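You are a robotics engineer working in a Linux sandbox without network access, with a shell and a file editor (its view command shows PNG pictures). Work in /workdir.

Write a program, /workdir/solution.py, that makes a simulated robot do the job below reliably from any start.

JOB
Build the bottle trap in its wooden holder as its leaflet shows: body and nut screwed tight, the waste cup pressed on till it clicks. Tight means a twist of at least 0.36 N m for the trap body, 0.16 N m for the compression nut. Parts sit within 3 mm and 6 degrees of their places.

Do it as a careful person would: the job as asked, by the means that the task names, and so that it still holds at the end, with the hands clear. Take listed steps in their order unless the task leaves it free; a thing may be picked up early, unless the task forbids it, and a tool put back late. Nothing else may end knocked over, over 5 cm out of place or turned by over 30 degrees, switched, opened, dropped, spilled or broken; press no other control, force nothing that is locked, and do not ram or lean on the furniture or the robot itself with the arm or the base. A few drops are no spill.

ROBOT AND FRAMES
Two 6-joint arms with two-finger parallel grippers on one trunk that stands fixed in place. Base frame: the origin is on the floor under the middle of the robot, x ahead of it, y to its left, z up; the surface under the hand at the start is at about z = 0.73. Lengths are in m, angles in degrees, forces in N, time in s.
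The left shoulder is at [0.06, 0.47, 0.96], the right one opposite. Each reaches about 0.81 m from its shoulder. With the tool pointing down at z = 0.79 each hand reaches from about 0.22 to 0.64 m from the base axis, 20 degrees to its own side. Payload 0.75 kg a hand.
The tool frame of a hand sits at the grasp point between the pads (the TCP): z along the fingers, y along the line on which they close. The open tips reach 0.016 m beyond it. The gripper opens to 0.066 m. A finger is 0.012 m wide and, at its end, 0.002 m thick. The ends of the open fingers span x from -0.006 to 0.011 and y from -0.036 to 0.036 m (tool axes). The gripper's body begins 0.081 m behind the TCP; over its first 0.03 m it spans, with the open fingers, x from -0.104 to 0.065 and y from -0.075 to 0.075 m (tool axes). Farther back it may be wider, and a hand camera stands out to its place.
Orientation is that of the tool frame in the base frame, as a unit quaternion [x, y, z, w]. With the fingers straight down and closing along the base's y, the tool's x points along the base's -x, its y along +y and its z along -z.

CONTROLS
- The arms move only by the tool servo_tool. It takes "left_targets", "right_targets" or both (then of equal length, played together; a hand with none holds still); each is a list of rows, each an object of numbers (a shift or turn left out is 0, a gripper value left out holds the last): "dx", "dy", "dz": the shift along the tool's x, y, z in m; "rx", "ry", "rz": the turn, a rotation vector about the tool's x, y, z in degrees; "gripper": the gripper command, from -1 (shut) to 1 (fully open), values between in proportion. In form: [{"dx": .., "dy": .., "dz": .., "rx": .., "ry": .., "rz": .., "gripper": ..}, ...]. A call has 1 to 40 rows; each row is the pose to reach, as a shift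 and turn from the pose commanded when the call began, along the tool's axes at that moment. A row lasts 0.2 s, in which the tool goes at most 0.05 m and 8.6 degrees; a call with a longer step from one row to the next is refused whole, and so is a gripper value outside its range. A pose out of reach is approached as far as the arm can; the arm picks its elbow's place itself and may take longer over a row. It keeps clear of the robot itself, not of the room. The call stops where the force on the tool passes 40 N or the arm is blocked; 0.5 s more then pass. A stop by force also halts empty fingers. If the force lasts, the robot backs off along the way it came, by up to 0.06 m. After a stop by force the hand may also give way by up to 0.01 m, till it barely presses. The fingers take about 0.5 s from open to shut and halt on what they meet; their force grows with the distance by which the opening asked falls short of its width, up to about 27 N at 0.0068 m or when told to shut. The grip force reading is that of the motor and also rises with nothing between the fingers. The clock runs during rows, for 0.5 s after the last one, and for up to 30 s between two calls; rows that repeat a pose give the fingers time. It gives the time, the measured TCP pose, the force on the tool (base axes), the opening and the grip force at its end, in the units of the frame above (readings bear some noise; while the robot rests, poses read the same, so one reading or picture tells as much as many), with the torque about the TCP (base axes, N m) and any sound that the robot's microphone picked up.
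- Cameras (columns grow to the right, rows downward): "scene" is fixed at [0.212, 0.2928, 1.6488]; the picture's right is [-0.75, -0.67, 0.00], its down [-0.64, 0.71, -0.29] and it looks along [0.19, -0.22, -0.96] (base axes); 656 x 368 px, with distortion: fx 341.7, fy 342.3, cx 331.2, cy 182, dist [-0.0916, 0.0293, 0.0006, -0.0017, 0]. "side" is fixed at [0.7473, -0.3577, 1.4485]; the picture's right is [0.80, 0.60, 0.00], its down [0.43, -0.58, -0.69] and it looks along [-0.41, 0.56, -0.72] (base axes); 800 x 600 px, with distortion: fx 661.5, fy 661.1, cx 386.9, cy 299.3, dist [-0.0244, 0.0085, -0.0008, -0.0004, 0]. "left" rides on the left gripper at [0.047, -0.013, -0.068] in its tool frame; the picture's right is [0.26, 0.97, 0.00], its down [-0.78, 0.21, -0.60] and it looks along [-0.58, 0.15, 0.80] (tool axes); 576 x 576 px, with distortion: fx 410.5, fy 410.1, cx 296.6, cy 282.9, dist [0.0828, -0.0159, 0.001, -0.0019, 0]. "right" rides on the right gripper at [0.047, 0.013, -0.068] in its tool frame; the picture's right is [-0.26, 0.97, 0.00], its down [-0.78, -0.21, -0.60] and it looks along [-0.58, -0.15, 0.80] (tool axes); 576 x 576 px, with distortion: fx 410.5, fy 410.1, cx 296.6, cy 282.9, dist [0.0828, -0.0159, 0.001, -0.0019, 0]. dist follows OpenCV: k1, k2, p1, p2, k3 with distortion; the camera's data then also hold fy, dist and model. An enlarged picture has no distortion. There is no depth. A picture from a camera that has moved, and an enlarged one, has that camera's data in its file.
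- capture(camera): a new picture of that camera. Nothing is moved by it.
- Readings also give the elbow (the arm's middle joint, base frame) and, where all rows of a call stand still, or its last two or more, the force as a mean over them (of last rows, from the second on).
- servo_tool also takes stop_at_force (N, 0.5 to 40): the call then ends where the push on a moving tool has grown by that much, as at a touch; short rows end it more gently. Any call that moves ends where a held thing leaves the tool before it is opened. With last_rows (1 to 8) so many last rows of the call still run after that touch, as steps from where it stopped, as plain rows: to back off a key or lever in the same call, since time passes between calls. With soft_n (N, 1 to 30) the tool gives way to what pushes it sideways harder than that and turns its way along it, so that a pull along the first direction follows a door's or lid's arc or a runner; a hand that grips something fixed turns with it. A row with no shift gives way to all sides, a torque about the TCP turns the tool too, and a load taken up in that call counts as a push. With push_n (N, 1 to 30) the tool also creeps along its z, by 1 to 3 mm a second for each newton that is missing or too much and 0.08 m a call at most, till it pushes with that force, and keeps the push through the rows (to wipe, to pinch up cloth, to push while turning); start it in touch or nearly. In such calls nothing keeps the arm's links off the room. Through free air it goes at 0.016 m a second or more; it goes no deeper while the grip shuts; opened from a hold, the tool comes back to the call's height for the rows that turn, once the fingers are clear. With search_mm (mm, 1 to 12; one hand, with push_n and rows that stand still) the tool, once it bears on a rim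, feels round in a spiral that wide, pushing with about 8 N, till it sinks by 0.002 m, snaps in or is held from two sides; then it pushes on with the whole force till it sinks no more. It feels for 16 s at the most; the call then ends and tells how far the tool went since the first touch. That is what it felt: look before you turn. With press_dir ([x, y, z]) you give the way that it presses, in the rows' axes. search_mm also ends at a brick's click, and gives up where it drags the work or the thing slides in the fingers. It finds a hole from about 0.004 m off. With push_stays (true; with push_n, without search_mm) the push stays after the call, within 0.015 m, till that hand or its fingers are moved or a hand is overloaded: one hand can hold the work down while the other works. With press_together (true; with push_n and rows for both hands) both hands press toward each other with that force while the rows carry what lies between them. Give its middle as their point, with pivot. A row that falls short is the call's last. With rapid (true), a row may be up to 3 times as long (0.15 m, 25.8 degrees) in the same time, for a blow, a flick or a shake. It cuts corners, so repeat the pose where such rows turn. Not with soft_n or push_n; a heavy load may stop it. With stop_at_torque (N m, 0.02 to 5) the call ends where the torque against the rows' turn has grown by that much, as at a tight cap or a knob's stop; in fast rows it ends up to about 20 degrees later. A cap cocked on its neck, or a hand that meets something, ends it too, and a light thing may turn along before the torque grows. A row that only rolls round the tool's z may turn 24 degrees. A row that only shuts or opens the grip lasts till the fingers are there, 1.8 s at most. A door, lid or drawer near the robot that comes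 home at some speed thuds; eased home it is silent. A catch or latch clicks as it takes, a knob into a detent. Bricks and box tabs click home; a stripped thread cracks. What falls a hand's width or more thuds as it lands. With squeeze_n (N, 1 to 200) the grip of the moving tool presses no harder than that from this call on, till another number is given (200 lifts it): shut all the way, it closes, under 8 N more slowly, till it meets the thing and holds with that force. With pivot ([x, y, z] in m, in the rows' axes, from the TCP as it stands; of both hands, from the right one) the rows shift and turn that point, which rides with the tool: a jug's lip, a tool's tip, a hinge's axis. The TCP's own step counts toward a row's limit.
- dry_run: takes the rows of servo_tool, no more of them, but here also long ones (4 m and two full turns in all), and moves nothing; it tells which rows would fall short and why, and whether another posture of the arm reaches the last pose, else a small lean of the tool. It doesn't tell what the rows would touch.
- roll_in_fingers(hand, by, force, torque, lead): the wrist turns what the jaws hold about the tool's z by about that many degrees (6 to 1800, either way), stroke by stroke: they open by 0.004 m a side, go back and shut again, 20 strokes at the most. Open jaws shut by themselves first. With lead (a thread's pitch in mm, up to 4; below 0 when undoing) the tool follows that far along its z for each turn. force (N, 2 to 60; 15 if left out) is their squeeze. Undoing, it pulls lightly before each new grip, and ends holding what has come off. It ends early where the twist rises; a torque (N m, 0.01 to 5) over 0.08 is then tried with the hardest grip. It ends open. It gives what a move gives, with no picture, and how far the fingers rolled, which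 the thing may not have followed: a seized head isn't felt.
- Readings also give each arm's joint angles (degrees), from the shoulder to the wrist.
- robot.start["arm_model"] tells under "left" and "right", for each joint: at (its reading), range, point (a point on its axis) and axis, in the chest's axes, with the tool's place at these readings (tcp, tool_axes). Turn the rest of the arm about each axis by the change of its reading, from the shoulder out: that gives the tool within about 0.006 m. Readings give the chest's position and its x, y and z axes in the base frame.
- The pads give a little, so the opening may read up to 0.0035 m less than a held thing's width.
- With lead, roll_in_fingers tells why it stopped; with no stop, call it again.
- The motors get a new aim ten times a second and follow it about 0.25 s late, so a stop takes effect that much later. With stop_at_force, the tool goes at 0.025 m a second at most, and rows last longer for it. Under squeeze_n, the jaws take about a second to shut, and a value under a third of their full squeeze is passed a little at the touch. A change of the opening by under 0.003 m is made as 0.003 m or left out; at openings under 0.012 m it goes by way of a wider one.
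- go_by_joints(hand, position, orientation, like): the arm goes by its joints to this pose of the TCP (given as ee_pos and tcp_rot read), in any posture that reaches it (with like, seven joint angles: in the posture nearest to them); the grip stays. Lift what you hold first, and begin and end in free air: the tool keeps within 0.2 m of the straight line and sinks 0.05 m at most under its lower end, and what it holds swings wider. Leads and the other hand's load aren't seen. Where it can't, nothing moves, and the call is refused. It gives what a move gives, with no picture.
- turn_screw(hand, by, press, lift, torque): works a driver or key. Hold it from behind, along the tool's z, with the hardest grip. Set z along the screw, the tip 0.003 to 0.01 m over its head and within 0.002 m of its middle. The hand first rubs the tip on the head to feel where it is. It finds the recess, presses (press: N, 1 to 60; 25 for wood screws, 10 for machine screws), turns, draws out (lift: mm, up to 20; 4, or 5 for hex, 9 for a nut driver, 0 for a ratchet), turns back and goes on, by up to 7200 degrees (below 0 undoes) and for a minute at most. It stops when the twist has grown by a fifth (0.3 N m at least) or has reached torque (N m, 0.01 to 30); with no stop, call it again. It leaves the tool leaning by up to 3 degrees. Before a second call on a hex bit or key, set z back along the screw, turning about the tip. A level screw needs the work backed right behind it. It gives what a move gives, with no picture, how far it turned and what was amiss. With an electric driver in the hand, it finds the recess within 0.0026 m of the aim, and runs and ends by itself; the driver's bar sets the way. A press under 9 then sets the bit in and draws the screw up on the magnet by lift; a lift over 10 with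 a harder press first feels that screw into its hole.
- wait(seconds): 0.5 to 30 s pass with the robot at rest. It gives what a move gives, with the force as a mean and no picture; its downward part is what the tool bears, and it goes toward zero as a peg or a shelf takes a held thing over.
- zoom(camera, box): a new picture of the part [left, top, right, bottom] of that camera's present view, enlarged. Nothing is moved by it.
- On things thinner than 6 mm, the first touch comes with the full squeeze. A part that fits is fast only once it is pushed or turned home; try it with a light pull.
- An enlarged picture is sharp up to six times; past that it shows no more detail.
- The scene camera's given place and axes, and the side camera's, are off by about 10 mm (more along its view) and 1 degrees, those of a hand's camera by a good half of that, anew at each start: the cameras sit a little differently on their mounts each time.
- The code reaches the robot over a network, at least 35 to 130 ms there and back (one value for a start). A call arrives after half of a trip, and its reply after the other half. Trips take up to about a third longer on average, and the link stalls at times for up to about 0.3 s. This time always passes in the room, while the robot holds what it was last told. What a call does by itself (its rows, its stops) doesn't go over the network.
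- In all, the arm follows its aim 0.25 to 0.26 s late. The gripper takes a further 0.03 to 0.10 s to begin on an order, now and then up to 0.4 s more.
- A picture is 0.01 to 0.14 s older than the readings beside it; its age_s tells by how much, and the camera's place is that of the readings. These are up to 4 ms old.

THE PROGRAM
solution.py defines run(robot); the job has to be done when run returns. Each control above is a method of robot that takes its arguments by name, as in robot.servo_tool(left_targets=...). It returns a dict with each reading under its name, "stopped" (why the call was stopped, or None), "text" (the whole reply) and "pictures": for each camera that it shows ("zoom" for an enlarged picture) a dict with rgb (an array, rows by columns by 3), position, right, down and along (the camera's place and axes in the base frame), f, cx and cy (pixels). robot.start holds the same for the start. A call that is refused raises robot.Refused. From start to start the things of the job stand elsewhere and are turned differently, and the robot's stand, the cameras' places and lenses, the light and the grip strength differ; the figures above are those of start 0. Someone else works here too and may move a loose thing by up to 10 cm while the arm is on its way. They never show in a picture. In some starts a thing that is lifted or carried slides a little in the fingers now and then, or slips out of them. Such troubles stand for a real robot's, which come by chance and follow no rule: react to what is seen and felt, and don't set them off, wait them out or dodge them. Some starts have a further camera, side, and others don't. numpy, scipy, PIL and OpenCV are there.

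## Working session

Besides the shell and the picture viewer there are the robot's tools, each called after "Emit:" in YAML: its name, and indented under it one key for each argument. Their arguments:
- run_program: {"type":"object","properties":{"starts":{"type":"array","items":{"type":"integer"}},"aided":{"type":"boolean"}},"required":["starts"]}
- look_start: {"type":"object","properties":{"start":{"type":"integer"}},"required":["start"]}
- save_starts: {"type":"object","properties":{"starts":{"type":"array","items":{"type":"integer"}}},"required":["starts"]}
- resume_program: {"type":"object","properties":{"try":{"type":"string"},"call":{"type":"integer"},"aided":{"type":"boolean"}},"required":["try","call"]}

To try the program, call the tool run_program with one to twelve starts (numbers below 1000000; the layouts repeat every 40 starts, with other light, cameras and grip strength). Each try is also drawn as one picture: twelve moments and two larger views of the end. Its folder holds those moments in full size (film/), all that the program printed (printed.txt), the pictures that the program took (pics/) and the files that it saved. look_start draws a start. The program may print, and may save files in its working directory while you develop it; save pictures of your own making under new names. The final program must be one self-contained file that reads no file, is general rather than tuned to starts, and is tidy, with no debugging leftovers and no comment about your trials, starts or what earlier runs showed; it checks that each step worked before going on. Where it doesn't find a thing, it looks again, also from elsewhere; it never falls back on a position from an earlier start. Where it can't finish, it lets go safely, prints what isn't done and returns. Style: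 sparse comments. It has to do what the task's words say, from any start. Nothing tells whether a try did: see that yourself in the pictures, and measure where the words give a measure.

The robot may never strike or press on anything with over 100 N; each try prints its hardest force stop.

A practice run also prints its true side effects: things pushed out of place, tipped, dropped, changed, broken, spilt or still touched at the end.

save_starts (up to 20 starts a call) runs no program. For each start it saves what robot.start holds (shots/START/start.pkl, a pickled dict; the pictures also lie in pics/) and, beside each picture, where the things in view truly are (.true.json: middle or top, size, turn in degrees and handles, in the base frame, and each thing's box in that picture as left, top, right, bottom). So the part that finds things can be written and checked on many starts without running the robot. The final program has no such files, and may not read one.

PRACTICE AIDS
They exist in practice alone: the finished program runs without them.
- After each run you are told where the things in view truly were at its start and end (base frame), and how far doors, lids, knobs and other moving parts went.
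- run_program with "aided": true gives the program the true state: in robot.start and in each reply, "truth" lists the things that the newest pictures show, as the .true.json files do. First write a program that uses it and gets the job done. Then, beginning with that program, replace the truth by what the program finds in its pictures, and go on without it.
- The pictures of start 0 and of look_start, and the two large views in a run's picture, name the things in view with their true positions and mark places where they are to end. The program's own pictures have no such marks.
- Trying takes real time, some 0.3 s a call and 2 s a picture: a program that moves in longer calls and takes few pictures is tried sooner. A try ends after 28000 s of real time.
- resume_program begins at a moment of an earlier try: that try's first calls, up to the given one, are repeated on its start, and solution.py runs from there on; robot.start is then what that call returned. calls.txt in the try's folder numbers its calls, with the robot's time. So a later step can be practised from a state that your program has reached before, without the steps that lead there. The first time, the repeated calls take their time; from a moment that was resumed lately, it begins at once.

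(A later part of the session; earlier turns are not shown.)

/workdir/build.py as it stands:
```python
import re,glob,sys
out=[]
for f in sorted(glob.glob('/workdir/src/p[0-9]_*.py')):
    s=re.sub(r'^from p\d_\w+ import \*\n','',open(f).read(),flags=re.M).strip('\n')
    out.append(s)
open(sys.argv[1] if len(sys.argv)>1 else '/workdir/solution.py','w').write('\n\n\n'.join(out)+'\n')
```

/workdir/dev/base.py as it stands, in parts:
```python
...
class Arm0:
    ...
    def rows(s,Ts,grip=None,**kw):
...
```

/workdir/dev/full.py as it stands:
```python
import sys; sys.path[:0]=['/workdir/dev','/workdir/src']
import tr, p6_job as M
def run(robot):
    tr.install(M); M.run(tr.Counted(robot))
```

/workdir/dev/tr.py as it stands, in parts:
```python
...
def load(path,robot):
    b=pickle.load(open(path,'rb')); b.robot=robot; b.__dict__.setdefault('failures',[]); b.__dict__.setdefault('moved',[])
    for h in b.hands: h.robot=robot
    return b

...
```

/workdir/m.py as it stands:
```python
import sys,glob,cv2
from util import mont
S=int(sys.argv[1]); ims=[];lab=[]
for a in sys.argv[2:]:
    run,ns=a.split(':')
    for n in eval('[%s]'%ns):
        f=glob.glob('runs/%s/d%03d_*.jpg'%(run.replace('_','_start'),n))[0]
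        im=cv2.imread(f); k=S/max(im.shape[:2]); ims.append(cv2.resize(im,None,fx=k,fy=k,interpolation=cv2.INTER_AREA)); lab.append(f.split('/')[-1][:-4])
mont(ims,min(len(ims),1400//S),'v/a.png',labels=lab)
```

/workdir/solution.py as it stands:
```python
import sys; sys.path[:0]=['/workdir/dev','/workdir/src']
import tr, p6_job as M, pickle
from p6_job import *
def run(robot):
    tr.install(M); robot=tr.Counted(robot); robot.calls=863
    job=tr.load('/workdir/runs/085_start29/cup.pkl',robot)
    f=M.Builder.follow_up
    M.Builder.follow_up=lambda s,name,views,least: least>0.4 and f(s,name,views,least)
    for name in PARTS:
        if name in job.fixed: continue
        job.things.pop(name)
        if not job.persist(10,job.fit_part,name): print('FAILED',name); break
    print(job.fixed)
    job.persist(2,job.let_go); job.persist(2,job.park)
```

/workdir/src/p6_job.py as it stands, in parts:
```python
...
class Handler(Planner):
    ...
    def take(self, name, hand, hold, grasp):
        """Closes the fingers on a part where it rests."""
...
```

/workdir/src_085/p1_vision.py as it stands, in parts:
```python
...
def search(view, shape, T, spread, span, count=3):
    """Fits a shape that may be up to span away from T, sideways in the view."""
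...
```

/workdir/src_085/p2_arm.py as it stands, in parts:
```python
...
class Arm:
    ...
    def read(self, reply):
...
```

```bash
cd /workdir; grep -n "seek\|sought\|!!\|see FAIL\|see examine\|reply" runs/087_start29/log.txt | cut -c1-170; grep -n -i "stop\|force" runs/087_start29/calls.txt | head; sed -n '520,524p;860,866p' runs/087_start29/calls.txt; sed -n '520,524p;860,866p' runs/085_start29/calls.txt; sed -n 170,205p runs/085_start29/log.txt | cut -c1-200
```

```text
2:seek strainer t=1282 c=880
3:  see FAIL examine strainer 0.61 128 #1
4:  see FAIL examine strainer 0.54 75 #2
5:  see FAIL examine strainer 0.68 117 #3
6:   !! inspect: the strainer is not where it should be
7:  see examine strainer d [-14.2   5.5  22.1  20.5 111.4 -11.5] at [430.6  77.8 941.7] lean 113.0 0.67 161 sh 0.74 #4 col 24/0
8:  sought strainer True t=1323 c=911
10:  see FAIL spot strainer 0.39 189 #5
11:   !! take: the strainer is not where it was
15:  see FAIL examine strainer 0.57 71 #6
16:  see FAIL examine strainer 0.56 122 #7
17:  see FAIL examine strainer 0.65 72 #8
18:   !! inspect: the strainer is not where it should be
23:seek strainer t=1394 c=952
24:  see examine strainer d [ 0.3 -0.5  0.4  0.2  0.2 -0.2] at [336.1 304.5 730.4] lean 0.2 0.89 364 sh 1.00 #9 col 24/0
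25:  sought strainer True t=1418 c=979
44:  see examine strainer d [ 1.  -0.2  0.5 -0.  -0.8 -0. ] at [445.2  71.9 917. ] lean 0.3 0.84 301 sh 0.81 #14 col 24/0
520 770.4 s servo_tool
521 770.4 s zoom
522 777.0 s servo_tool
523 778.5 s go_by_joints
524 779.7 s servo_tool
860 1273.1 s servo_tool
861 1274.8 s servo_tool
862 1275.7 s servo_tool
863 1275.8 s zoom
864 1281.0 s servo_tool
865 1281.8 s go_by_joints
866 1281.9 s zoom
520 770.4 s servo_tool
521 770.4 s zoom
522 774.2 s servo_tool
523 775.0 s go_by_joints
524 776.0 s servo_tool
860 1250.1 s servo_tool
861 1251.7 s servo_tool
862 1252.7 s servo_tool
863 1252.8 s zoom
864 1260.3 s servo_tool
865 1261.1 s go_by_joints
866 1261.2 s zoom
    lower (0.3 -1.8 -1.4)
    settle (-1.0 -2.0 0.8) (-0.4 0.4 1.9)
    lower (0.3 1.1 1.0)
    grip 0.0 -> 51.5 30N
  see check_load nut d [ 0.7  0.2 -3.7 -0.2 -0.5  0. ] at [302.8 -63.7 774. ] lean 0.8 0.76 783 sh 0.92 #45 col 5/19
   load w 51.1 [ 4.1  0.1 35. ] yaw 0.0
insert nut t=770 c=521
    reply stopped in row 12 (left hand): the held thing left the tool; the commanded pose is now the measured one {'heard': 'thud'}
   !! insert: the left arm was stopped: stopped in row 12 (left hand): the held thing left the tool; the commanded pose is now the measured one
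checkpoint trouble523 call 523
let go ['nut', None]
    grip 0.0 -> 0.0 23N
survey missing {'nut'} t=784 c=542
seek nut t=784 c=542
  see examine nut d [  -1.4    0.2   11.6 -141.    58.2  -70.4] at [322.7  75.2 758. ] lean 171.7 0.83 747 sh 1.00 #46 col 4/20
  sought nut True t=795 c=560
take nut left w 53 lean 47 [ 68.2  61.7  59.5 -28.8  97.  130.2] t=795 c=560
  see spot nut d [ 0.3 -0.4 -0.2  0.1 -0.2  0. ] at [322.5  74.8 758.2] lean 171.9 0.85 511 sh 0.78 #47 col 3/11
  see spot nut d [-0.2  0.1  0.1 -0.1  0.  -0. ] at [322.7  75.  758.1] lean 171.9 0.83 619 sh 1.00 #48 col 0/24
    settle (0.5 0.2 -0.5)
    lower (0.5 -1.0 0.7) (0.2 -0.6 -0.6)
    settle (0.2 -0.6 0.2)
    lower (0.2 -0.6 -0.8)
    grip 0.0 -> 52.9 30N
  see check_load nut d [ 0.2  0.1  0.1  0.1 -0.2  0. ] at [322.4  75.  805. ] lean 172.1 0.78 597 sh 0.96 #49 col 0/24
   load w 52.9 [-5.4  0.3  7.6] yaw -179.8
set down nut t=822 c=576
    lower (1.1 -0.1 2.5) (0.7 -0.7 0.9) (0.5 -0.7 0.8) (-0.4 -0.1 0.7) (0.8 -0.5 0.6)
    grip 66.0 -> 65.9 0N
survey missing {'nut'} t=850 c=604
seek nut t=850 c=604
  see examine nut d [-1.  -0.  -0.1 -0.3 -0.8  0. ] at [414.9 230.2 757.8] lean 89.8 0.72 603 sh 1.00 #50 col 20/4
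  sought nut True t=860 c=622
take nut left w 53 lean 60 [ 58.8  43.6 110.2 -69.7  67.4 137.7] t=860 c=622
  see spot nut d [ 0.5  1.   1.3  0.6  0.3 -0. ] at [414.3 228.6 757.4] lean 90.2 0.80 410 sh 0.62 #51 col 0/14
  see spot nut d [ 0.3 -0.5 -0.2 -0.5 -0.2 -0. ] at [414.3 229.2 757.1] lean 89.9 0.78 832 sh 0.98 #52 col 0/24
```

View /workdir/runs/087_start29/film.png

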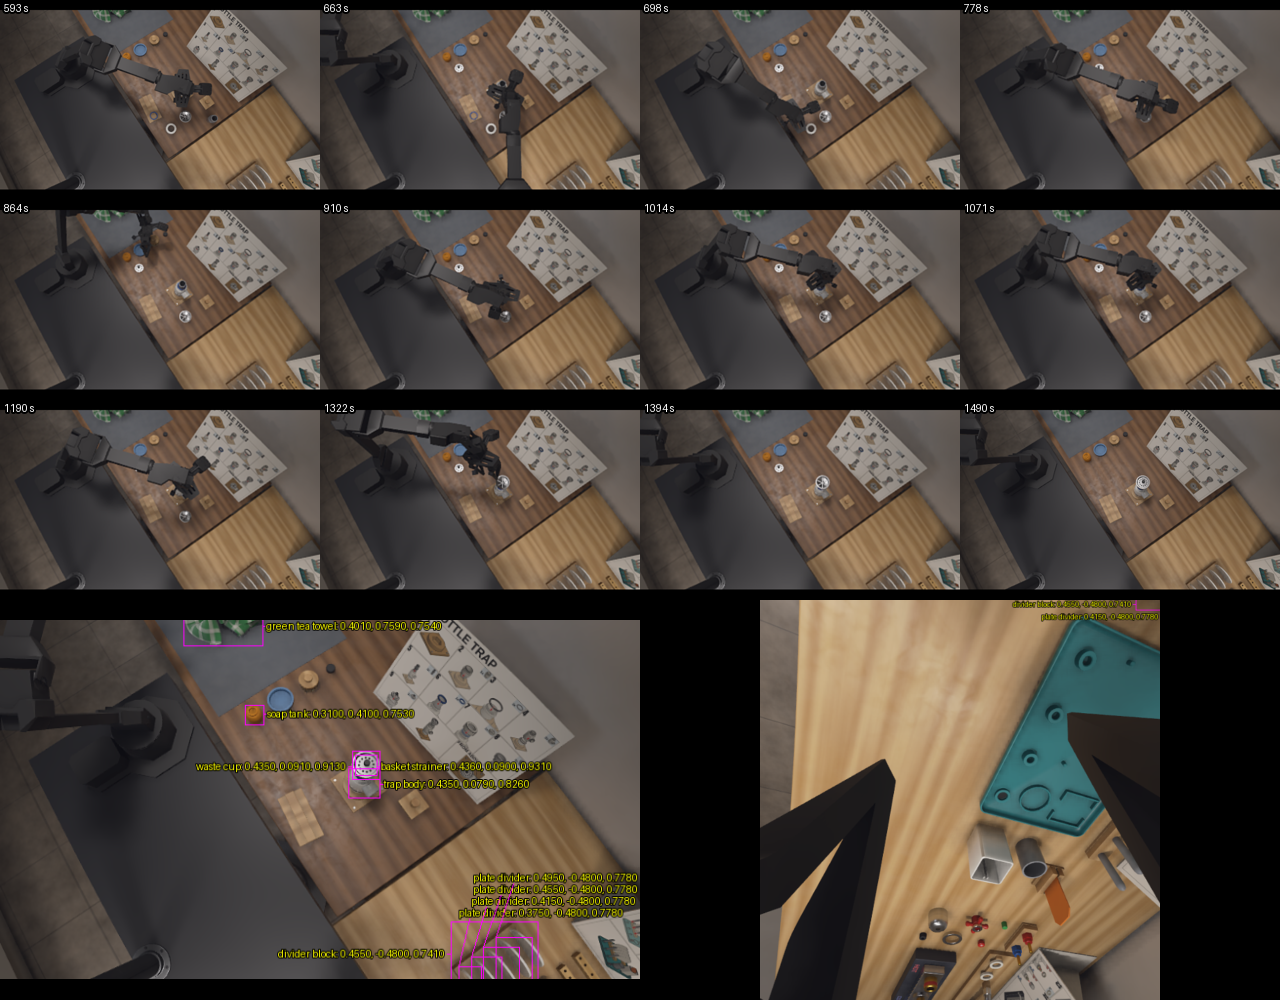

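```bash
cd /workdir && python build.py && cp solution.py /tmp/built_088.py && rm -rf src_088 && cp -r src src_088 && cp dev/full.py solution.py
```

```text
(no output)
```

Emit:
run_program:
  starts: [60,61,62,64,65,66,67,109]

```text
start 60: the program ran to its end; ended at 1483 s after 817 calls; force stops 0; side effects: none; picture: runs/088_start60/film.png
truly, at the start (base frame, m): trap bowl middle [0.377, -0.229, 0.76], turned -76.0 degrees; bowl seal middle [0.279, -0.086, 0.746], turned -99.0 degrees; inlet tube middle [0.611, -0.191, 0.782], turned 28.0 degrees; tube seal middle [0.267, -0.165, 0.747], turned -99.0 degrees; basket strainer middle [0.356, 0.035, 0.744], turned -145.0 degrees; trap body middle [0.476, 0.058, 0.756], turned 163.0 degrees; compression nut middle [0.569, -0.107, 0.742], turned 95.0 degrees; waste cup middle [0.519, -0.317, 0.749], turned 8.0 degrees; soap tank middle [0.31, 0.21, 0.753], turned -90.0 degrees; drip dish middle [0.395, 0.21, 0.738], turned -90.0 degrees; bristle head middle [0.49, 0.21, 0.749], turned -90.0 degrees; seal rest middle [0.274, -0.12, 0.737], turned -9.0 degrees; tank cap middle [0.565, 0.21, 0.739], turned -90.0 degrees; tube stand middle [0.525, -0.235, 0.747], turned -90.0 degrees
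truly, at the end (base frame, m): trap bowl middle [0.435, -0.11, 0.768], turned -34.0 degrees; bowl seal middle [0.435, -0.109, 0.784], turned -93.0 degrees; inlet tube middle [0.435, -0.11, 0.853], turned 37.0 degrees; tube seal middle [0.435, -0.11, 0.872], turned 153.0 degrees; basket strainer middle [0.436, -0.11, 0.929], turned -165.0 degrees; trap body middle [0.435, -0.121, 0.826], turned -90.0 degrees; compression nut middle [0.435, -0.11, 0.867], turned -77.0 degrees; waste cup middle [0.435, -0.11, 0.911], turned 0.0 degrees; plate divider middle [0.375, -0.68, 0.778], turned -90.0 degrees; plate divider middle [0.415, -0.68, 0.778], turned -90.0 degrees; plate divider middle [0.455, -0.68, 0.778], turned -90.0 degrees; green tea towel middle [0.401, 0.559, 0.754], its own corners [[0.395, 0.577, 0.733], [0.488, 0.449, 0.745], [0.32, 0.485, 0.733], [0.36, 0.693, 0.733]], 23% lying open; plate divider middle [0.495, -0.68, 0.778], turned -90.0 degrees; divider block middle [0.455, -0.68, 0.741], turned -90.0 degrees; plate divider middle [0.535, -0.68, 0.778], turned -90.0 degrees
Trouble: the tube seal has missed its seat
The trap is built.

start 61: the program ran to its end; ended at 1992 s after 1186 calls; force stops 0; side effects: none; picture: runs/088_start61/film.png
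truly, at the start (base frame, m): trap bowl middle [0.61, 0.071, 0.76], turned 151.0 degrees; bowl seal middle [0.344, 0.08, 0.746], turned -90.0 degrees; inlet tube middle [0.453, -0.164, 0.782], turned 63.0 degrees; tube seal middle [0.344, 0.0, 0.747], turned -90.0 degrees; basket strainer middle [0.429, 0.232, 0.744], turned -126.0 degrees; trap body middle [0.612, 0.233, 0.756], turned 78.0 degrees; compression nut middle [0.351, -0.144, 0.742], turned 46.0 degrees; waste cup middle [0.477, -0.068, 0.749], turned 101.0 degrees; seal rest middle [0.344, 0.045, 0.737], turned 0.0 degrees; soap tank middle [0.36, 0.36, 0.753], turned -90.0 degrees; drip dish middle [0.445, 0.36, 0.738], turned -90.0 degrees; tube stand middle [0.575, -0.085, 0.747], turned -90.0 degrees; bristle head middle [0.54, 0.36, 0.749], turned -90.0 degrees; tank cap middle [0.615, 0.36, 0.739], turned -90.0 degrees; plate divider middle [0.425, -0.53, 0.778], turned -90.0 degrees; plate divider middle [0.465, -0.53, 0.778], turned -90.0 degrees
truly, at the end (base frame, m): trap bowl middle [0.485, 0.04, 0.768], turned 87.0 degrees; bowl seal middle [0.485, 0.04, 0.784], turned -13.0 degrees; inlet tube middle [0.485, 0.039, 0.853], turned -18.0 degrees; tube seal middle [0.485, 0.039, 0.872], turned 47.0 degrees; basket strainer middle [0.485, 0.039, 0.929], turned 144.0 degrees; trap body middle [0.485, 0.029, 0.826], turned -91.0 degrees; compression nut middle [0.485, 0.04, 0.867], turned -105.0 degrees; waste cup middle [0.485, 0.039, 0.911], turned 40.0 degrees; plate divider middle [0.425, -0.53, 0.778], turned -90.0 degrees; green tea towel middle [0.451, 0.709, 0.754], its own corners [[0.445, 0.727, 0.733], [0.538, 0.599, 0.745], [0.37, 0.635, 0.733], [0.41, 0.843, 0.733]], 23%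 lying open; plate divider middle [0.465, -0.53, 0.778], turned -90.0 degrees; plate divider middle [0.505, -0.53, 0.778], turned -90.0 degrees
Trouble: the tube seal has missed its seat
Trouble: the tube seal has missed its seat
Trouble: the tube seal has missed its seat
Trouble: the tube seal has missed its seat
Trouble: the tube seal sits badly in the fingers
The trap is built.

start 62: the program ran to its end; ended at 1514 s after 879 calls; force stops 0; side effects: none; picture: runs/088_start62/film.png
truly, at the start (base frame, m): trap bowl middle [0.412, -0.111, 0.76], turned -153.0 degrees; bowl seal middle [0.268, 0.103, 0.746], turned -67.0 degrees; inlet tube middle [0.586, 0.059, 0.782], turned -108.0 degrees; tube seal middle [0.298, 0.029, 0.747], turned -67.0 degrees; basket strainer middle [0.299, 0.237, 0.744], turned 172.0 degrees; trap body middle [0.462, 0.198, 0.756], turned 27.0 degrees; compression nut middle [0.559, -0.168, 0.742], turned 37.0 degrees; waste cup middle [0.311, -0.097, 0.749], turned 81.0 degrees; seal rest middle [0.281, 0.07, 0.737], turned 23.0 degrees; tube stand middle [0.525, -0.085, 0.747], turned -90.0 degrees; soap tank middle [0.31, 0.36, 0.753], turned -90.0 degrees; drip dish middle [0.395, 0.36, 0.738], turned -90.0 degrees; bristle head middle [0.49, 0.36, 0.749], turned -90.0 degrees; plate divider middle [0.375, -0.53, 0.778], turned -90.0 degrees; plate divider middle [0.415, -0.53, 0.778], turned -90.0 degrees; plate divider middle [0.455, -0.53, 0.778], turned -90.0 degrees
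truly, at the end (base frame, m): trap bowl middle [0.435, 0.04, 0.768], turned -94.0 degrees; bowl seal middle [0.435, 0.04, 0.784], turned -11.0 degrees; inlet tube middle [0.435, 0.04, 0.853], turned -110.0 degrees; tube seal middle [0.435, 0.04, 0.872], turned -21.0 degrees; basket strainer middle [0.435, 0.04, 0.929], turned 63.0 degrees; trap body middle [0.435, 0.028, 0.826], turned -91.0 degrees; compression nut middle [0.435, 0.04, 0.867], turned -54.0 degrees; waste cup middle [0.435, 0.04, 0.911], turned 102.0 degrees; plate divider middle [0.375, -0.53, 0.778], turned -90.0 degrees; green tea towel middle [0.401, 0.709, 0.754], its own corners [[0.395, 0.727, 0.733], [0.489, 0.599, 0.745], [0.32, 0.634, 0.733], [0.361, 0.842, 0.733]], 23% lying open; plate divider middle [0.415, -0.53, 0.778], turned -90.0 degrees; plate divider middle [0.455, -0.53, 0.778], turned -90.0 degrees; plate divider middle [0.495, -0.53, 0.778], turned -90.0 degrees; divider block middle [0.455, -0.53, 0.741], turned -90.0 degrees; soap tank middle [0.31, 0.36, 0.753], turned -90.0 degrees
Trouble: the tube seal has missed its seat
The trap is built.

start 64: the simulator could not run this start; take another

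start 65: the simulator could not run this start; take another

start 66: the simulator could not run this start; take another

start 67: the program ran to its end; ended at 1633 s after 946 calls; force stops 0; side effects: none; picture: runs/088_start67/film.png
truly, at the start (base frame, m): trap bowl middle [0.481, 0.155, 0.76], turned -6.0 degrees; bowl seal middle [0.367, 0.153, 0.746], turned -93.0 degrees; inlet tube middle [0.311, -0.142, 0.782], turned 5.0 degrees; tube seal middle [0.362, 0.073, 0.747], turned -93.0 degrees; basket strainer middle [0.381, 0.269, 0.744], turned 37.0 degrees; trap body middle [0.5, 0.263, 0.756], turned 99.0 degrees; compression nut middle [0.592, 0.156, 0.742], turned 103.0 degrees; waste cup middle [0.434, -0.098, 0.749], turned 128.0 degrees; soap tank middle [0.36, 0.36, 0.753], turned -90.0 degrees; drip dish middle [0.445, 0.36, 0.738], turned -90.0 degrees; bristle head middle [0.54, 0.36, 0.749], turned -90.0 degrees; seal rest middle [0.365, 0.118, 0.737], turned -3.0 degrees; tube stand middle [0.575, -0.085, 0.747], turned -90.0 degrees; tank cap middle [0.615, 0.36, 0.739], turned -90.0 degrees
truly, at the end (base frame, m): trap bowl middle [0.485, 0.04, 0.768], turned 27.0 degrees; bowl seal middle [0.485, 0.04, 0.784], turned 20.0 degrees; inlet tube middle [0.486, 0.039, 0.853], turned 24.0 degrees; tube seal middle [0.485, 0.039, 0.872], turned -141.0 degrees; basket strainer middle [0.485, 0.039, 0.929], turned 117.0 degrees; trap body middle [0.484, 0.028, 0.826], turned -96.0 degrees; compression nut middle [0.485, 0.04, 0.867], turned -99.0 degrees; waste cup middle [0.486, 0.039, 0.911], turned 119.0 degrees; plate divider middle [0.425, -0.53, 0.778], turned -90.0 degrees; green tea towel middle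 [0.451, 0.709, 0.754], its own corners [[0.445, 0.727, 0.733], [0.539, 0.599, 0.745], [0.37, 0.634, 0.733], [0.411, 0.842, 0.733]], 23% lying open; plate divider middle [0.465, -0.53, 0.778], turned -90.0 degrees; plate divider middle [0.505, -0.53, 0.778], turned -90.0 degrees; soap tank middle [0.36, 0.36, 0.753], turned -90.0 degrees
Trouble: the nut is not tight
The trap is built.

start 109: the simulator could not run this start; take another
```

```bash
cd /workdir; free -g | head -2; for s in 61; do echo == $s; awk '/^checkpoint tube call/{p=1} /^checkpoint tube seal/{p=0} p' runs/088_start$s/log.txt | grep -v "^    lower\|see spot\|^   load\|checkpoint\|let go" | cut -c1-200 | tail -90; done
```

```text
               total        used        free      shared  buff/cache   available
Mem:               3           0           3           0           0           3
== 61
    settle (0.9 0.5 0.4) (0.0 -0.4 -0.2)
  see check_load tube seal d [-0.2 -0.1  0.1  0.1  0.2 -0. ] at [479.7  61.  912.2] lean 0.3 0.80 233 sh 0.53 #71 col 12/0
   neck d [ 0.7 -0.8 -0.3 -0.2 -0.1  0. ] top [479.9  60.3 906.5] 0.80 203 #72
    grip 16.7 -> 16.7 0N
  see examine tube seal d [  2.4   1.  -11.  -13.3  26.5   0.7] at [482.   62.1 901.1] lean 29.8 0.69 284 sh 0.71 #73 col 15/1
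  inspect tube seal [99.6  4.2 29.8] t=1130 c=652
   !! fit_part: the tube seal has missed its seat
    grip 66.0 -> 65.5 0N
  see examine tube seal d [-0.4 -0.1  0.4 -0.6  0.9 -2.2] at [481.8  62.1 901.7] lean 30.9 0.76 373 sh 0.84 #74 col 17/3
  inspect tube seal [100.2   4.2  30.9] t=1140 c=658
take tube seal left w 4 lean 41 [ 33.3  42.8  59.   42.6  67.8 -31.8] t=1140 c=658
    settle (-1.5 -0.0 -3.6) (1.4 -0.8 -1.6) (0.5 -0.8 -0.1)
    settle (0.2 -0.3 0.5)
    grip 0.0 -> 3.4 27N
  see check_load tube seal d [-1.8  1.7  1.2  1.6 -1.4 -0. ] at [501.5  74.5 940.8] lean 29.2 0.85 221 sh 0.50 #77 col 13/0
insert tube seal t=1179 c=679
  see check_load tube seal d [ 0.1 -0.   0.   0.1 -0.2  0.2] at [480.2  59.4 927.7] lean 0.2 0.85 220 sh 0.50 #78 col 13/0
    settle (0.1 0.4 0.4)
  see check_load tube seal d [-0.1  0.1  0.1 -0.1 -0.  -0.3] at [480.1  60.8 912.7] lean 0.2 0.83 219 sh 0.49 #79 col 13/0
   neck d [-0.9 -0.1  0.7  0.1  0.1  0. ] top [479.3  60.9 907.2] 0.30 197 #80
    settle (-0.1 -0.1 1.9) (-0.4 -0.3 1.7) (-0.8 0.0 0.1) (0.9 1.0 -1.4)
  see check_load tube seal d [-0.   0.   0.   0.  -0.1  0.5] at [481.5  61.9 909.1] lean 0.2 0.85 220 sh 0.50 #81 col 13/0
   neck d [-0.3  0.2  0.5  0.  -0.1 -0. ] top [479.9  60.9 907. ] 0.29 143 #82
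    settle (-0.4 -1.1 -1.3) (-0.4 1.0 -3.5) (0.2 0.8 -2.3) (0.3 -0.6 0.2)
  see check_load tube seal d [ 0.  -0.   0.   0.1 -0.1 -0.3] at [480.7  60.  911.2] lean 0.2 0.83 218 sh 0.49 #83 col 13/0
   neck d [-0.8 -0.2  0.6 -0.1  0.1  0. ] top [479.6  60.9 907.1] 0.32 173 #84
    settle (0.0 -0.7 0.9) (-0.5 -0.0 1.1) (1.8 -0.1 1.0) (-1.1 0.1 -0.9)
  see check_load tube seal d [ 0.  -0.1  0.1  0.  -0.1  0.3] at [479.1  60.3 910.1] lean 0.3 0.85 218 sh 0.49 #85 col 13/0
   neck d [-0.4 -0.4  0.3 -0.2  0.1 -0. ] top [479.8  60.6 906.8] 0.24 129 #86
    settle (-0.1 -0.4 -1.2)
  see check_load tube seal d [ 0.  -0.  -0.   0.  -0.  -0.3] at [479.8  60.9 909. ] lean 0.2 0.86 218 sh 0.49 #87 col 13/0
   neck d [-0.8  0.2  1.4  0.7 -0.3  0. ] top [478.3  61.1 907.8] 0.36 128 #88
    grip 17.2 -> 17.4 0N
  see examine tube seal d [ 0.9  0.8 -7.9 18.4 -0.5 -1. ] at [480.4  62.  901.1] lean 18.6 0.76 315 sh 0.71 #89 col 17/0
  inspect tube seal [99.6  1.1 18.6] t=1222 c=712
   !! fit_part: the tube seal has missed its seat
    grip 66.0 -> 65.9 0N
  see examine tube seal d [-0.2  0.2 -0.2  0.1  0.   0.3] at [480.2  62.2 901. ] lean 18.8 0.84 320 sh 0.72 #90 col 17/0
  inspect tube seal [99.5  1.1 18.8] t=1232 c=718
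take tube seal right w 4 lean 38 [-51.   45.3  54.5  -0.3  45.4 -26.3] t=1232 c=718
    settle (-0.5 0.9 2.3)
    settle (-0.6 0.7 0.7)
    grip 0.0 -> 2.9 27N
  see check_load tube seal d [-1.7  1.3  0.3 -2.1 -0.7  0.2] at [483.   49.6 945. ] lean 17.0 0.87 228 sh 0.51 #93 col 13/0
insert tube seal t=1264 c=735
  see check_load tube seal d [ 0.  -0.2 -0.2 -0.1  0.  -0.3] at [480.2  59.2 933.2] lean 0.3 0.84 230 sh 0.52 #94 col 13/0
    settle (-0.4 -1.0 -0.9) (-0.3 -0.2 -0.8)
  see check_load tube seal d [-0.3  0.   0.2  0.1 -0.2 -0.3] at [479.2  59.  911.6] lean 0.2 0.84 230 sh 0.52 #95 col 13/0
   neck d [-0.1  0.2 -0.6 -0.2 -0.   0. ] top [480.4  60.6 905.9] 0.34 154 #96
    settle (0.7 0.4 3.6) (0.2 -0.4 1.1)
  see check_load tube seal d [ 0.1 -0.1 -0.1 -0.1 -0.   0.3] at [480.   59.5 911.4] lean 0.1 0.84 230 sh 0.52 #97 col 13/0
   neck d [-0.2 -0.  -0.1 -0.1  0.1 -0. ] top [480.   60.5 906.4] 0.33 164 #98
    settle (-0.4 -0.5 -0.5) (1.0 0.5 -0.0) (0.3 -0.2 -0.8)
  see check_load tube seal d [-0.1  0.   0.1  0.  -0.1 -0. ] at [479.9  60.  909.4] lean 0.2 0.84 230 sh 0.52 #99 col 13/0
   neck d [-0.1 -0.1  0.   0.  -0.1 -0. ] top [479.7  60.5 906.5] 0.39 137 #100
    grip 16.9 -> 16.9 0N
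  see examine tube seal d [ 1.9  1.2 -8.  29.2 -5.2 -0.3] at [480.6  62.2 901.4] lean 29.7 0.92 377 sh 0.84 #101 col 23/1
  inspect tube seal [99.9  1.6 29.7] t=1295 c=758
   !! fit_part: the tube seal has missed its seat
    grip 66.0 -> 65.7 0N
  see examine tube seal d [-0.5 -0.4  0.  -0.1  0.1 -1.2] at [480.4  61.7 901.2] lean 29.7 0.93 396 sh 0.88 #102 col 22/2
  inspect tube seal [99.7  1.2 29.7] t=1305 c=764
take tube seal right w 4 lean 41 [-46.9  45.4  55.  -18.3  46.2 -16.7] t=1305 c=764
    settle (0.1 1.2 0.6) (-2.3 0.5 -1.2) (1.6 -0.1 -1.3) (-0.4 0.5 0.0)
    settle (-0.4 -0.1 -0.1)
    grip 0.0 -> 3.9 26N
  see check_load tube seal d [-1.7 -0.2  1.3 -2.9 -3.8 -0.1] at [492.5  41.2 944.1] lean 27.7 0.87 211 sh 0.48 #105 col 11/1
insert tube seal t=1333 c=783
   !! insert: the tube seal sits badly in the fingers
    grip 0.0 -> 3.9 27N
  see check_load tube seal d [-0.   0.   0.   0.1 -0.1  0.3] at [492.7  40.1 966.2] lean 27.5 0.86 211 sh 0.48 #106 col 11/1
set down tube seal t=1339 c=788
    grip 16.2 -> 16.2 0N
survey missing set() t=1368 c=811
take tube seal left w 4 lean 20 [ 61.9  54.2  65.6   8.9  41.4 -22.9] t=1368 c=811
    settle (0.0 -0.3 1.2)
    settle (-0.6 0.2 0.7)
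    grip 0.0 -> 3.9 27N
  see check_load tube seal d [ 0.5 -0.6  0.6  2.2 -0.5 -0.4] at [301.9 -55.2 776.7] lean 1.9 0.94 250 sh 0.56 #109 col 14/0
insert tube seal t=1396 c=825
  see check_load tube seal d [-0.1 -0.1 -0.6 -1.9 -0.3  0.2] at [479.6  62.9 929. ] lean 2.0 0.90 251 sh 0.56 #110 col 14/0
    settle (0.3 0.6 0.3) (0.5 0.6 0.6) (-0.6 -1.5 0.3) (0.2 -0.1 1.5)
  see check_load tube seal d [ 0.1 -0.1 -0.1 -0.7 -0.2  0.1] at [480.2  60.3 913.7] lean 0.9 0.91 254 sh 0.57 #111 col 14/0
   neck d [-0.  -0.3  0.1 -0.  -0.   0. ] top [479.6  60.3 906.6] 0.80 193 #112
    settle (0.4 0.5 -1.6) (0.4 0.3 -1.1) (0.5 0.3 -1.0) (0.5 0.2 -0.8)
  see check_load tube seal d [ 0.1 -0.  -0.  -0.2 -0.2  0. ] at [480.1  60.2 909.4] lean 0.1 0.93 255 sh 0.57 #113 col 14/0
   neck d [ 0.   0.2 -0.1 -0.1  0.   0. ] top [479.8  60.3 906.5] 0.80 141 #114
    grip 17.8 -> 17.8 0N
  see examine tube seal d [  0.   -0.5 -40.3   0.1   0.   -0. ] at [480.1  60.8 869.1] lean 0.1 0.80 252 sh 0.62 #115 col 15/0
  inspect tube seal [67.5  0.5  0. ] t=1427 c=847
```

```bash
cd /workdir && awk '/^checkpoint tube call/{p=1} /^checkpoint tube seal/{p=0} p' runs/088_start61/log.txt | grep -v "^    lower\|see spot\|checkpoint\|let go" | cut -c1-170 | head -34; for s in 60 62; do echo == $s; awk '/^checkpoint tube call/{p=1} /^checkpoint tube seal/{p=0} p' runs/088_start$s/log.txt | grep "take\|neck\|inspect\|!!\|settle" | cut -c1-170 | head -14; done; python m.py 430 088_61:72,73,79,80,89,96,100,101
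```

```text
survey missing set() t=954 c=542
take tube seal left w 4 lean 20 [ 63.3  43.9  83.6 -23.3  42.3  69.9] t=954 c=542
    settle (0.3 -0.2 0.6)
    settle (-0.1 0.4 -0.5)
    grip 0.0 -> 3.8 27N
  see check_load tube seal d [-0.2  1.   1.3 -1.6  0.9 -0.1] at [339.3  19.8 792.5] lean 1.8 0.91 248 sh 0.56 #45 col 14/0
   load w 3.8 [  5.2 -18.   16.8] yaw 0.0
insert tube seal t=986 c=559
  see check_load tube seal d [-0.1 -0.   0.  -0.2 -0.  -0.3] at [482.1  62.2 935.4] lean 0.8 0.89 247 sh 0.56 #46 col 14/0
   load w 3.6 [  5.3 -18.1  16.7] yaw -40.1
    settle (-0.3 -0.5 -1.4)
  see check_load tube seal d [-0.   0.   0.1 -0.   0.  -0. ] at [481.6  60.9 911.2] lean 0.2 0.92 247 sh 0.56 #47 col 14/0
   load w 3.6 [  5.3 -18.1  16.7] yaw -39.8
   neck d [ 0.1 -0.7  0.4 -0.3  0.2  0. ] top [481.1  60.9 906.6] 0.79 150 #48
    settle (0.3 -1.3 0.2) (1.0 -0.2 -2.1) (-1.4 1.7 -3.6) (1.7 -2.1 1.3)
  see check_load tube seal d [-0.  -0.   0.1 -0.1 -0.   0. ] at [483.2  58.4 912.5] lean 0.9 0.90 247 sh 0.56 #49 col 14/0
   load w 3.6 [  5.3 -18.1  16.6] yaw -40.0
   neck d [-0.2 -0.3  0.1 -0.1  0.  -0. ] top [480.9  60.9 906.7] 0.81 219 #50
    settle (0.4 0.9 -2.0) (-1.4 -0.4 -0.7) (0.2 -1.1 -0.4) (-1.0 1.5 -2.8)
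  see check_load tube seal d [ 0.  -0.  -0.  -0.1 -0.1 -0. ] at [480.1  62.6 907.5] lean 0.2 0.93 247 sh 0.56 #51 col 14/0
   load w 3.6 [  5.3 -18.1  16.6] yaw -40.0
   neck d [-0.1 -0.1 -0.1 -0.1  0.1  0. ] top [481.1  60.9 906.6] 0.82 178 #52
    settle (0.5 0.0 -0.7) (-0.4 -0.8 -3.0) (1.7 0.9 0.6) (-0.2 0.7 -0.1)
  see check_load tube seal d [-0.  -0.   0.1 -0.1  0.  -0.3] at [481.5  60.8 910.8] lean 0.4 0.92 248 sh 0.56 #53 col 14/0
   load w 3.6 [  5.3 -18.1  16.6] yaw -40.5
   neck d [ 0.7 -0.1  0.4 -0.  -0.4 -0. ] top [481.1  60.9 906.9] 0.61 145 #54
    grip 17.6 -> 17.6 0N
  see examine tube seal d [ 0.  -0.8 -9.4 11.5 21.3 -0.5] at [481.1  60.2 901.4] lean 24.2 0.76 323 sh 0.73 #55 col 16/1
  inspect tube seal [99.5  1.8 24.2] t=1032 c=590
   !! fit_part: the tube seal has missed its seat
    grip 66.0 -> 65.7 0N
  see examine tube seal d [ 0.2  0.   0.   0.  -0.1  1.2] at [481.2  60.1 901.4] lean 24.1 0.81 346 sh 0.78 #56 col 17/0
  inspect tube seal [99.5  2.  24.1] t=1042 c=596
take tube seal right w 4 lean 38 [-50.4  45.5  53.7  -1.3  46.1 -35.4] t=1042 c=596
== 60
take tube seal right w 4 lean 0 [-54.   28.7 112.8   0.6  38.9  36.5] t=818 c=423
    settle (0.7 0.7 -0.6)
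    settle (0.3 0.9 -0.2)
    settle (0.9 0.7 2.6) (0.8 0.2 0.1) (-0.5 -0.1 0.1)
   neck d [-0.  -0.2 -0.1 -0.1 -0.  -0. ] top [ 428.6 -100.9  906.8] 0.75 206 #39
    settle (-0.4 1.0 -1.1) (-0.4 -0.8 -0.5) (1.8 0.8 1.9) (-1.2 0.5 1.1)
   neck d [ 0.2 -0.4 -0.2 -0.2 -0.   0. ] top [ 428.9 -100.9  906.6] 0.75 253 #41
    settle (-0.0 -0.2 0.6)
   neck d [-0.1 -0.2 -0.1 -0.2  0.   0. ] top [ 428.8 -100.9  906.5] 0.75 217 #43
    settle (1.8 1.0 -0.2) (-1.4 -0.8 1.2) (0.3 0.7 -0.0) (-0.5 -0.3 1.6)
   neck d [ 0.  -0.3 -0.  -0.2  0.1 -0. ] top [ 428.9 -100.8  906.4] 0.76 213 #45
    settle (-0.3 -0.7 -0.1) (0.5 0.0 -0.8) (-0.5 0.3 -0.6) (1.0 0.4 -0.3)
   neck d [-0.3 -0.5  0.4 -0.1 -0.  -0. ] top [ 428.7 -101.1  906.9] 0.75 194 #47
    settle (0.4 0.5 0.3) (-1.4 -1.3 1.0) (1.0 0.6 -0.3) (0.2 0.1 0.1)
== 62
take tube seal left w 4 lean 10 [62.2 38.7 92.2 -7.8 42.6 61.1] t=818 c=452
    settle (0.5 -0.2 2.0)
    settle (0.1 -0.0 0.5)
    settle (0.1 1.0 1.1) (-0.2 0.5 1.4)
   neck d [-0.1  0.2 -1.7 -0.1  0.   0. ] top [407.1  48.8 905.1] 0.77 163 #50
    settle (-0.6 -0.6 -0.8) (0.5 0.2 -2.0) (1.2 -0.7 -0.4) (-1.9 0.9 -2.0)
   neck d [ 0.5 -0.6  0.8 -0.2 -0.   0. ] top [407.6  48.6 905.9] 0.79 217 #52
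    settle (0.6 -0.9 -0.0) (0.7 0.3 -0.1) (0.8 0.4 0.1) (-0.4 -0.5 0.1)
   neck d [-0.3  0.4  1.  -0.1 -0.1 -0. ] top [407.1  49.  906.9] 0.77 166 #54
    settle (-1.0 0.4 0.3) (0.5 1.0 0.4) (0.0 -0.5 0.3) (-0.2 -0.6 0.3)
   neck d [ 0.1 -0.  -0.1 -0.  -0.1  0. ] top [407.   49.1 906.8] 0.75 172 #56
  inspect tube seal [99.9  1.6 24.3] t=891 c=501
   !! fit_part: the tube seal has missed its seat
  inspect tube seal [100.2   1.5  24.6] t=901 c=507
```

View /workdir/v/a.png

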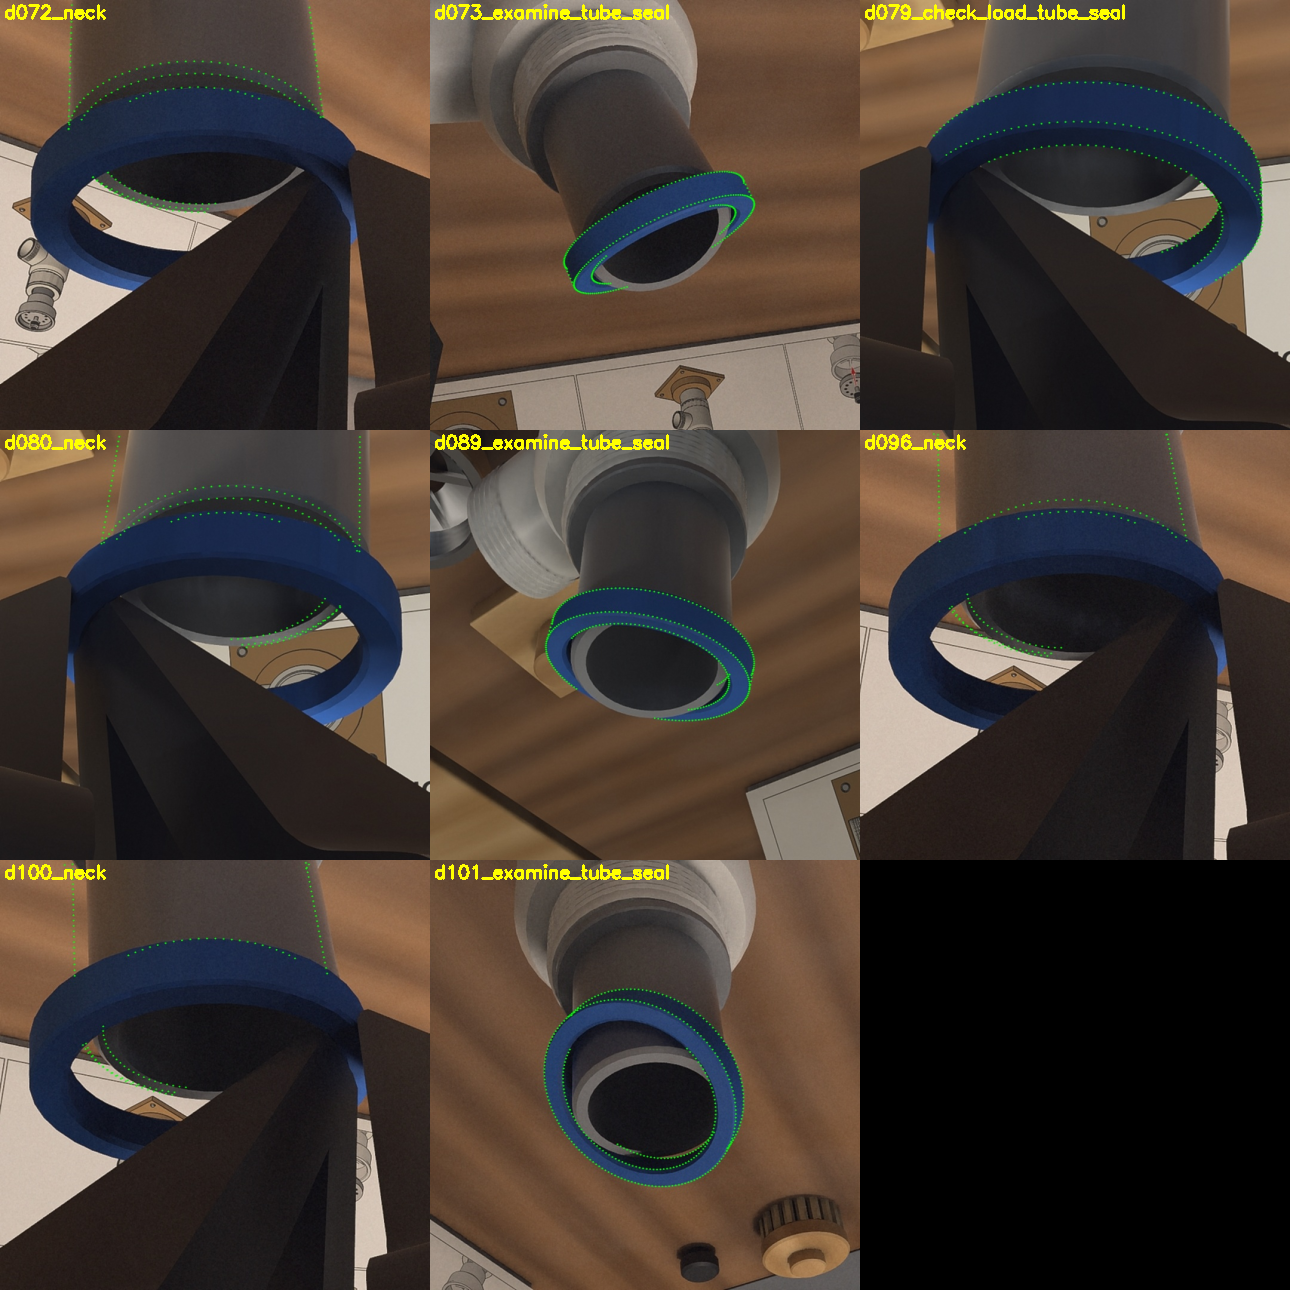

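```bash
cd /workdir && cat > t65.py <<'E'
import re,glob,sys,numpy as np
np.set_printoptions(precision=1,suppress=True)
name=sys.argv[1]; num=lambda s:np.array(s.split(),float); rows=[]
for f in sorted(glob.glob('runs/0[6-9]*/log.txt')):
    L=open(f).read().split('\n'); ring=neck=None
    for i,l in enumerate(L):
        if l.startswith('take '): take=l
        m=re.search(r'see check_load %s d .* at \[(.*?)\] lean (\S+)'%name,l)
        if m: ring=num(m[1]),float(m[2]); load=re.search(r'load w (\S+) \[(.*?)\] yaw (\S+)',L[i+1])
        m=re.search(r'neck d .* top \[(.*?)\] (\S+)',l)
        if m and ring and L[i+1].startswith('    grip'):
            ins=next((x for x in L[i:i+8] if 'inspect %s'%name in x and '[' in x),None)
            if ins:
                r=num(re.search(r'\[(.*?)\]',ins)[1]); d=ring[0]-num(m[1]); t=take.split()
                p=num(load[2]); yaw=np.radians(float(load[3]))
                rows.append((f[5:8]+'_'+f.split('/')[1][9:],t[3],t[7],d,ring[1],float(m[2]),p,load[1],r))
            ring=None
for r in sorted(rows,key=lambda r:r[-1][0]): print(r[0],r[1][0],'lean',r[2],'d',r[3],'%.1f'%np.hypot(*r[3][:2]),'tilt',r[4],'sc',r[5],'load',r[6],r[7],'->',r[8])
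E
python t65.py 'tube seal'
```

```text
065_16 r lean 38 d [ 0.4 -0.3  1.4] 0.5 tilt 0.1 sc 0.78 load [  8.2 -17.6  18. ] 2.6 -> [-0.6 -0.5 -8.9 -9.3 11.2 -0.5]
065_17 l lean 20 d [0.6 0.  0.5] 0.6 tilt 0.2 sc 0.88 load [ 5.3 18.1 17. ] 3.4 -> [ -0.6  -0.4  -6.2 -13.1  12.    0.9]
065_15 l lean 10 d [-0.2  0.6  2.8] 0.6 tilt 0.2 sc 0.81 load [  3.4 -18.2  18.1] 3.5 -> [ -0.2  -0.8 -10.2 -22.    3.3  -2. ]
065_16 r lean 20 d [0.2 0.  0.8] 0.2 tilt 0.2 sc 0.8 load [ 4.1 18.1 16.6] 4.0 -> [ 0.1  0.4 -6.9 -9.4 20.2  0.5]
065_17 l lean 34 d [-0.4  0.8  0.1] 0.9 tilt 0.5 sc 0.82 load [ 7.2 17.7 17. ] 3.1 -> [  0.4  -0.7 -37.   -0.3   0.6  -0. ]
088_60 r lean 32 d [-0.3 -0.4  5.2] 0.5 tilt 0.3 sc 0.79 load [  0.4 -18.2  17.7] 3.8 -> [66.6  0.2 12.1]
072_44 r lean 0 d [ 0.1 -0.6  4.4] 0.6 tilt 0.2 sc 0.82 load [ 2.9 18.1 16.5] 3.7 -> [66.8  0.6 12.5]
082_130 l lean 20 d [ 0.3 -0.3  3.2] 0.4 tilt 0.2 sc 0.77 load [  4.7 -18.4  17.7] 3.4 -> [67.2  0.4  0. ]
072_48 l lean 0 d [ 0.4 -0.3  2.7] 0.5 tilt 0.3 sc 0.77 load [  3.1 -18.   16.8] 3.9 -> [67.3  0.5  0. ]
079_53 r lean 0 d [ 0.  -0.2  4.7] 0.2 tilt 0.2 sc 0.81 load [ 2.8 17.8 17.6] 3.2 -> [67.3  0.4 12.5]
088_62 l lean 27 d [ 0.9 -1.1  5.2] 1.4 tilt 0.1 sc 0.36 load [  3.5 -17.9  16.9] 3.1 -> [67.4  1.4  0. ]
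082_94 r lean 10 d [-0.2  0.2  3.8] 0.3 tilt 0.1 sc 0.84 load [ 3.9 18.  17.6] 4.0 -> [67.5  0.6  0. ]
088_61 l lean 20 d [ 0.3 -0.1  2.9] 0.3 tilt 0.1 sc 0.8 load [  5.4 -18.   18.7] 3.8 -> [67.5  0.5  0. ]
072_40 l lean 0 d [0.4 0.  3.8] 0.4 tilt 0.1 sc 0.82 load [  2.9 -17.8  16.2] 3.8 -> [67.7  0.5  5.4]
072_46 r lean 0 d [0.3 0.  4.9] 0.3 tilt 0.8 sc 0.77 load [  3.5 -17.9  15.1] 3.4 -> [67.7  0.6  0. ]
079_50 l lean 20 d [-0.6  0.3  2.4] 0.7 tilt 0.2 sc 0.77 load [  7.5 -18.1  20.3] 2.1 -> [67.7  0.6  0. ]
085_68 l lean 30 d [ 0.1 -0.1  2.1] 0.1 tilt 0.1 sc 0.81 load [  7.3 -18.5  19.6] 2.9 -> [67.7  0.2  0. ]
085_69 l lean 0 d [-0.2 -0.1  4.8] 0.2 tilt 0.2 sc 0.76 load [  3.  -17.9  15.6] 3.9 -> [67.7  0.3  4.9]
085_29 l lean 0 d [-0.3 -0.4  3.9] 0.5 tilt 0.2 sc 0.84 load [ 3.4 18.1 15.7] 4.0 -> [67.9  0.4  0. ]
086_29 l lean 0 d [0.2 0.2 2.9] 0.3 tilt 0.1 sc 0.83 load [ 3.2 18.2 15.6] 4.0 -> [67.9  0.2  0. ]
073_40 l lean 1 d [-0.4 -0.1  5.6] 0.4 tilt 0.2 sc 0.84 load [  2.9 -17.8  17.3] 3.8 -> [68.   0.2  5.1]
079_55 l lean 10 d [-0.5 -0.4  4.3] 0.6 tilt 0.1 sc 0.82 load [  3.6 -17.7  18.3] 3.0 -> [68.   0.1  5.2]
074_44 r lean 1 d [-0.1  0.5  4.9] 0.5 tilt 0.1 sc 0.8 load [ 3.3 17.9 17.7] 3.2 -> [95.6  0.3 15.7]
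079_57 l lean 20 d [ 0.  -0.3  2.9] 0.3 tilt 0.2 sc 0.79 load [  5.1 -18.1  17.8] 3.3 -> [96.1  0.5 16.6]
088_67 l lean 20 d [0.1 0.2 4.8] 0.2 tilt 0.1 sc 0.78 load [ 5.2 18.  18. ] 3.8 -> [96.4  0.1  9.6]
079_56 r lean 20 d [ 0.2 -0.2  3.2] 0.3 tilt 0.2 sc 0.85 load [ 4.4 18.2 17.7] 3.8 -> [96.8  0.4 13.9]
072_42 r lean 0 d [0.3 0.3 5.8] 0.4 tilt 0.2 sc 0.86 load [ 3.3 17.8 16. ] 3.1 -> [97.1  0.3 13.6]
082_90 l lean 20 d [0.  0.6 5. ] 0.6 tilt 0.3 sc 0.62 load [  4.5 -18.2  18.1] 3.2 -> [97.7  0.2 14.4]
085_63 r lean 0 d [-0.2 -0.3  3.3] 0.4 tilt 0.4 sc 0.82 load [ 2.8 18.2 16.6] 3.4 -> [97.7  0.8 21.7]
079_47 r lean 0 d [ 0.2 -0.2  4.7] 0.3 tilt 0.3 sc 0.8 load [  3.4 -18.   16.7] 3.8 -> [97.8  0.6 17.1]
085_68 l lean 20 d [-0.2 -0.1  4.9] 0.2 tilt 0.4 sc 0.82 load [ 5.5 18.1 16.2] 3.5 -> [98.3  0.2 16.2]
072_52 l lean 10 d [0.7 0.1 5.6] 0.7 tilt 0.4 sc 0.78 load [  4.1 -18.2  17.3] 3.8 -> [98.7  0.7 14.8]
088_60 r lean 0 d [0.4 0.2 4.4] 0.4 tilt 0.2 sc 0.75 load [ 3.6 18.1 16.4] 3.5 -> [98.8  1.5 18.9]
088_61 l lean 20 d [ 0.4 -0.1  3.9] 0.4 tilt 0.4 sc 0.61 load [  5.3 -18.1  16.6] 3.6 -> [99.5  1.8 24.2]
088_61 r lean 38 d [-0.2  0.7  5.7] 0.7 tilt 0.3 sc 0.8 load [  8.2 -16.8  16.3] 2.7 -> [99.6  4.2 29.8]
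088_61 l lean 41 d [ 1.5 -0.2  1.2] 1.5 tilt 0.2 sc 0.36 load [ 7.2 18.1 16.6] 3.2 -> [99.6  1.1 18.6]
088_61 r lean 38 d [ 0.2 -0.5  2.9] 0.5 tilt 0.2 sc 0.39 load [  7.5 -18.1  18.1] 2.9 -> [99.9  1.6 29.7]
088_62 l lean 10 d [-0.5 -0.4  4.4] 0.6 tilt 0.1 sc 0.75 load [  2.9 -18.   19.1] 3.4 -> [99.9  1.6 24.3]
```

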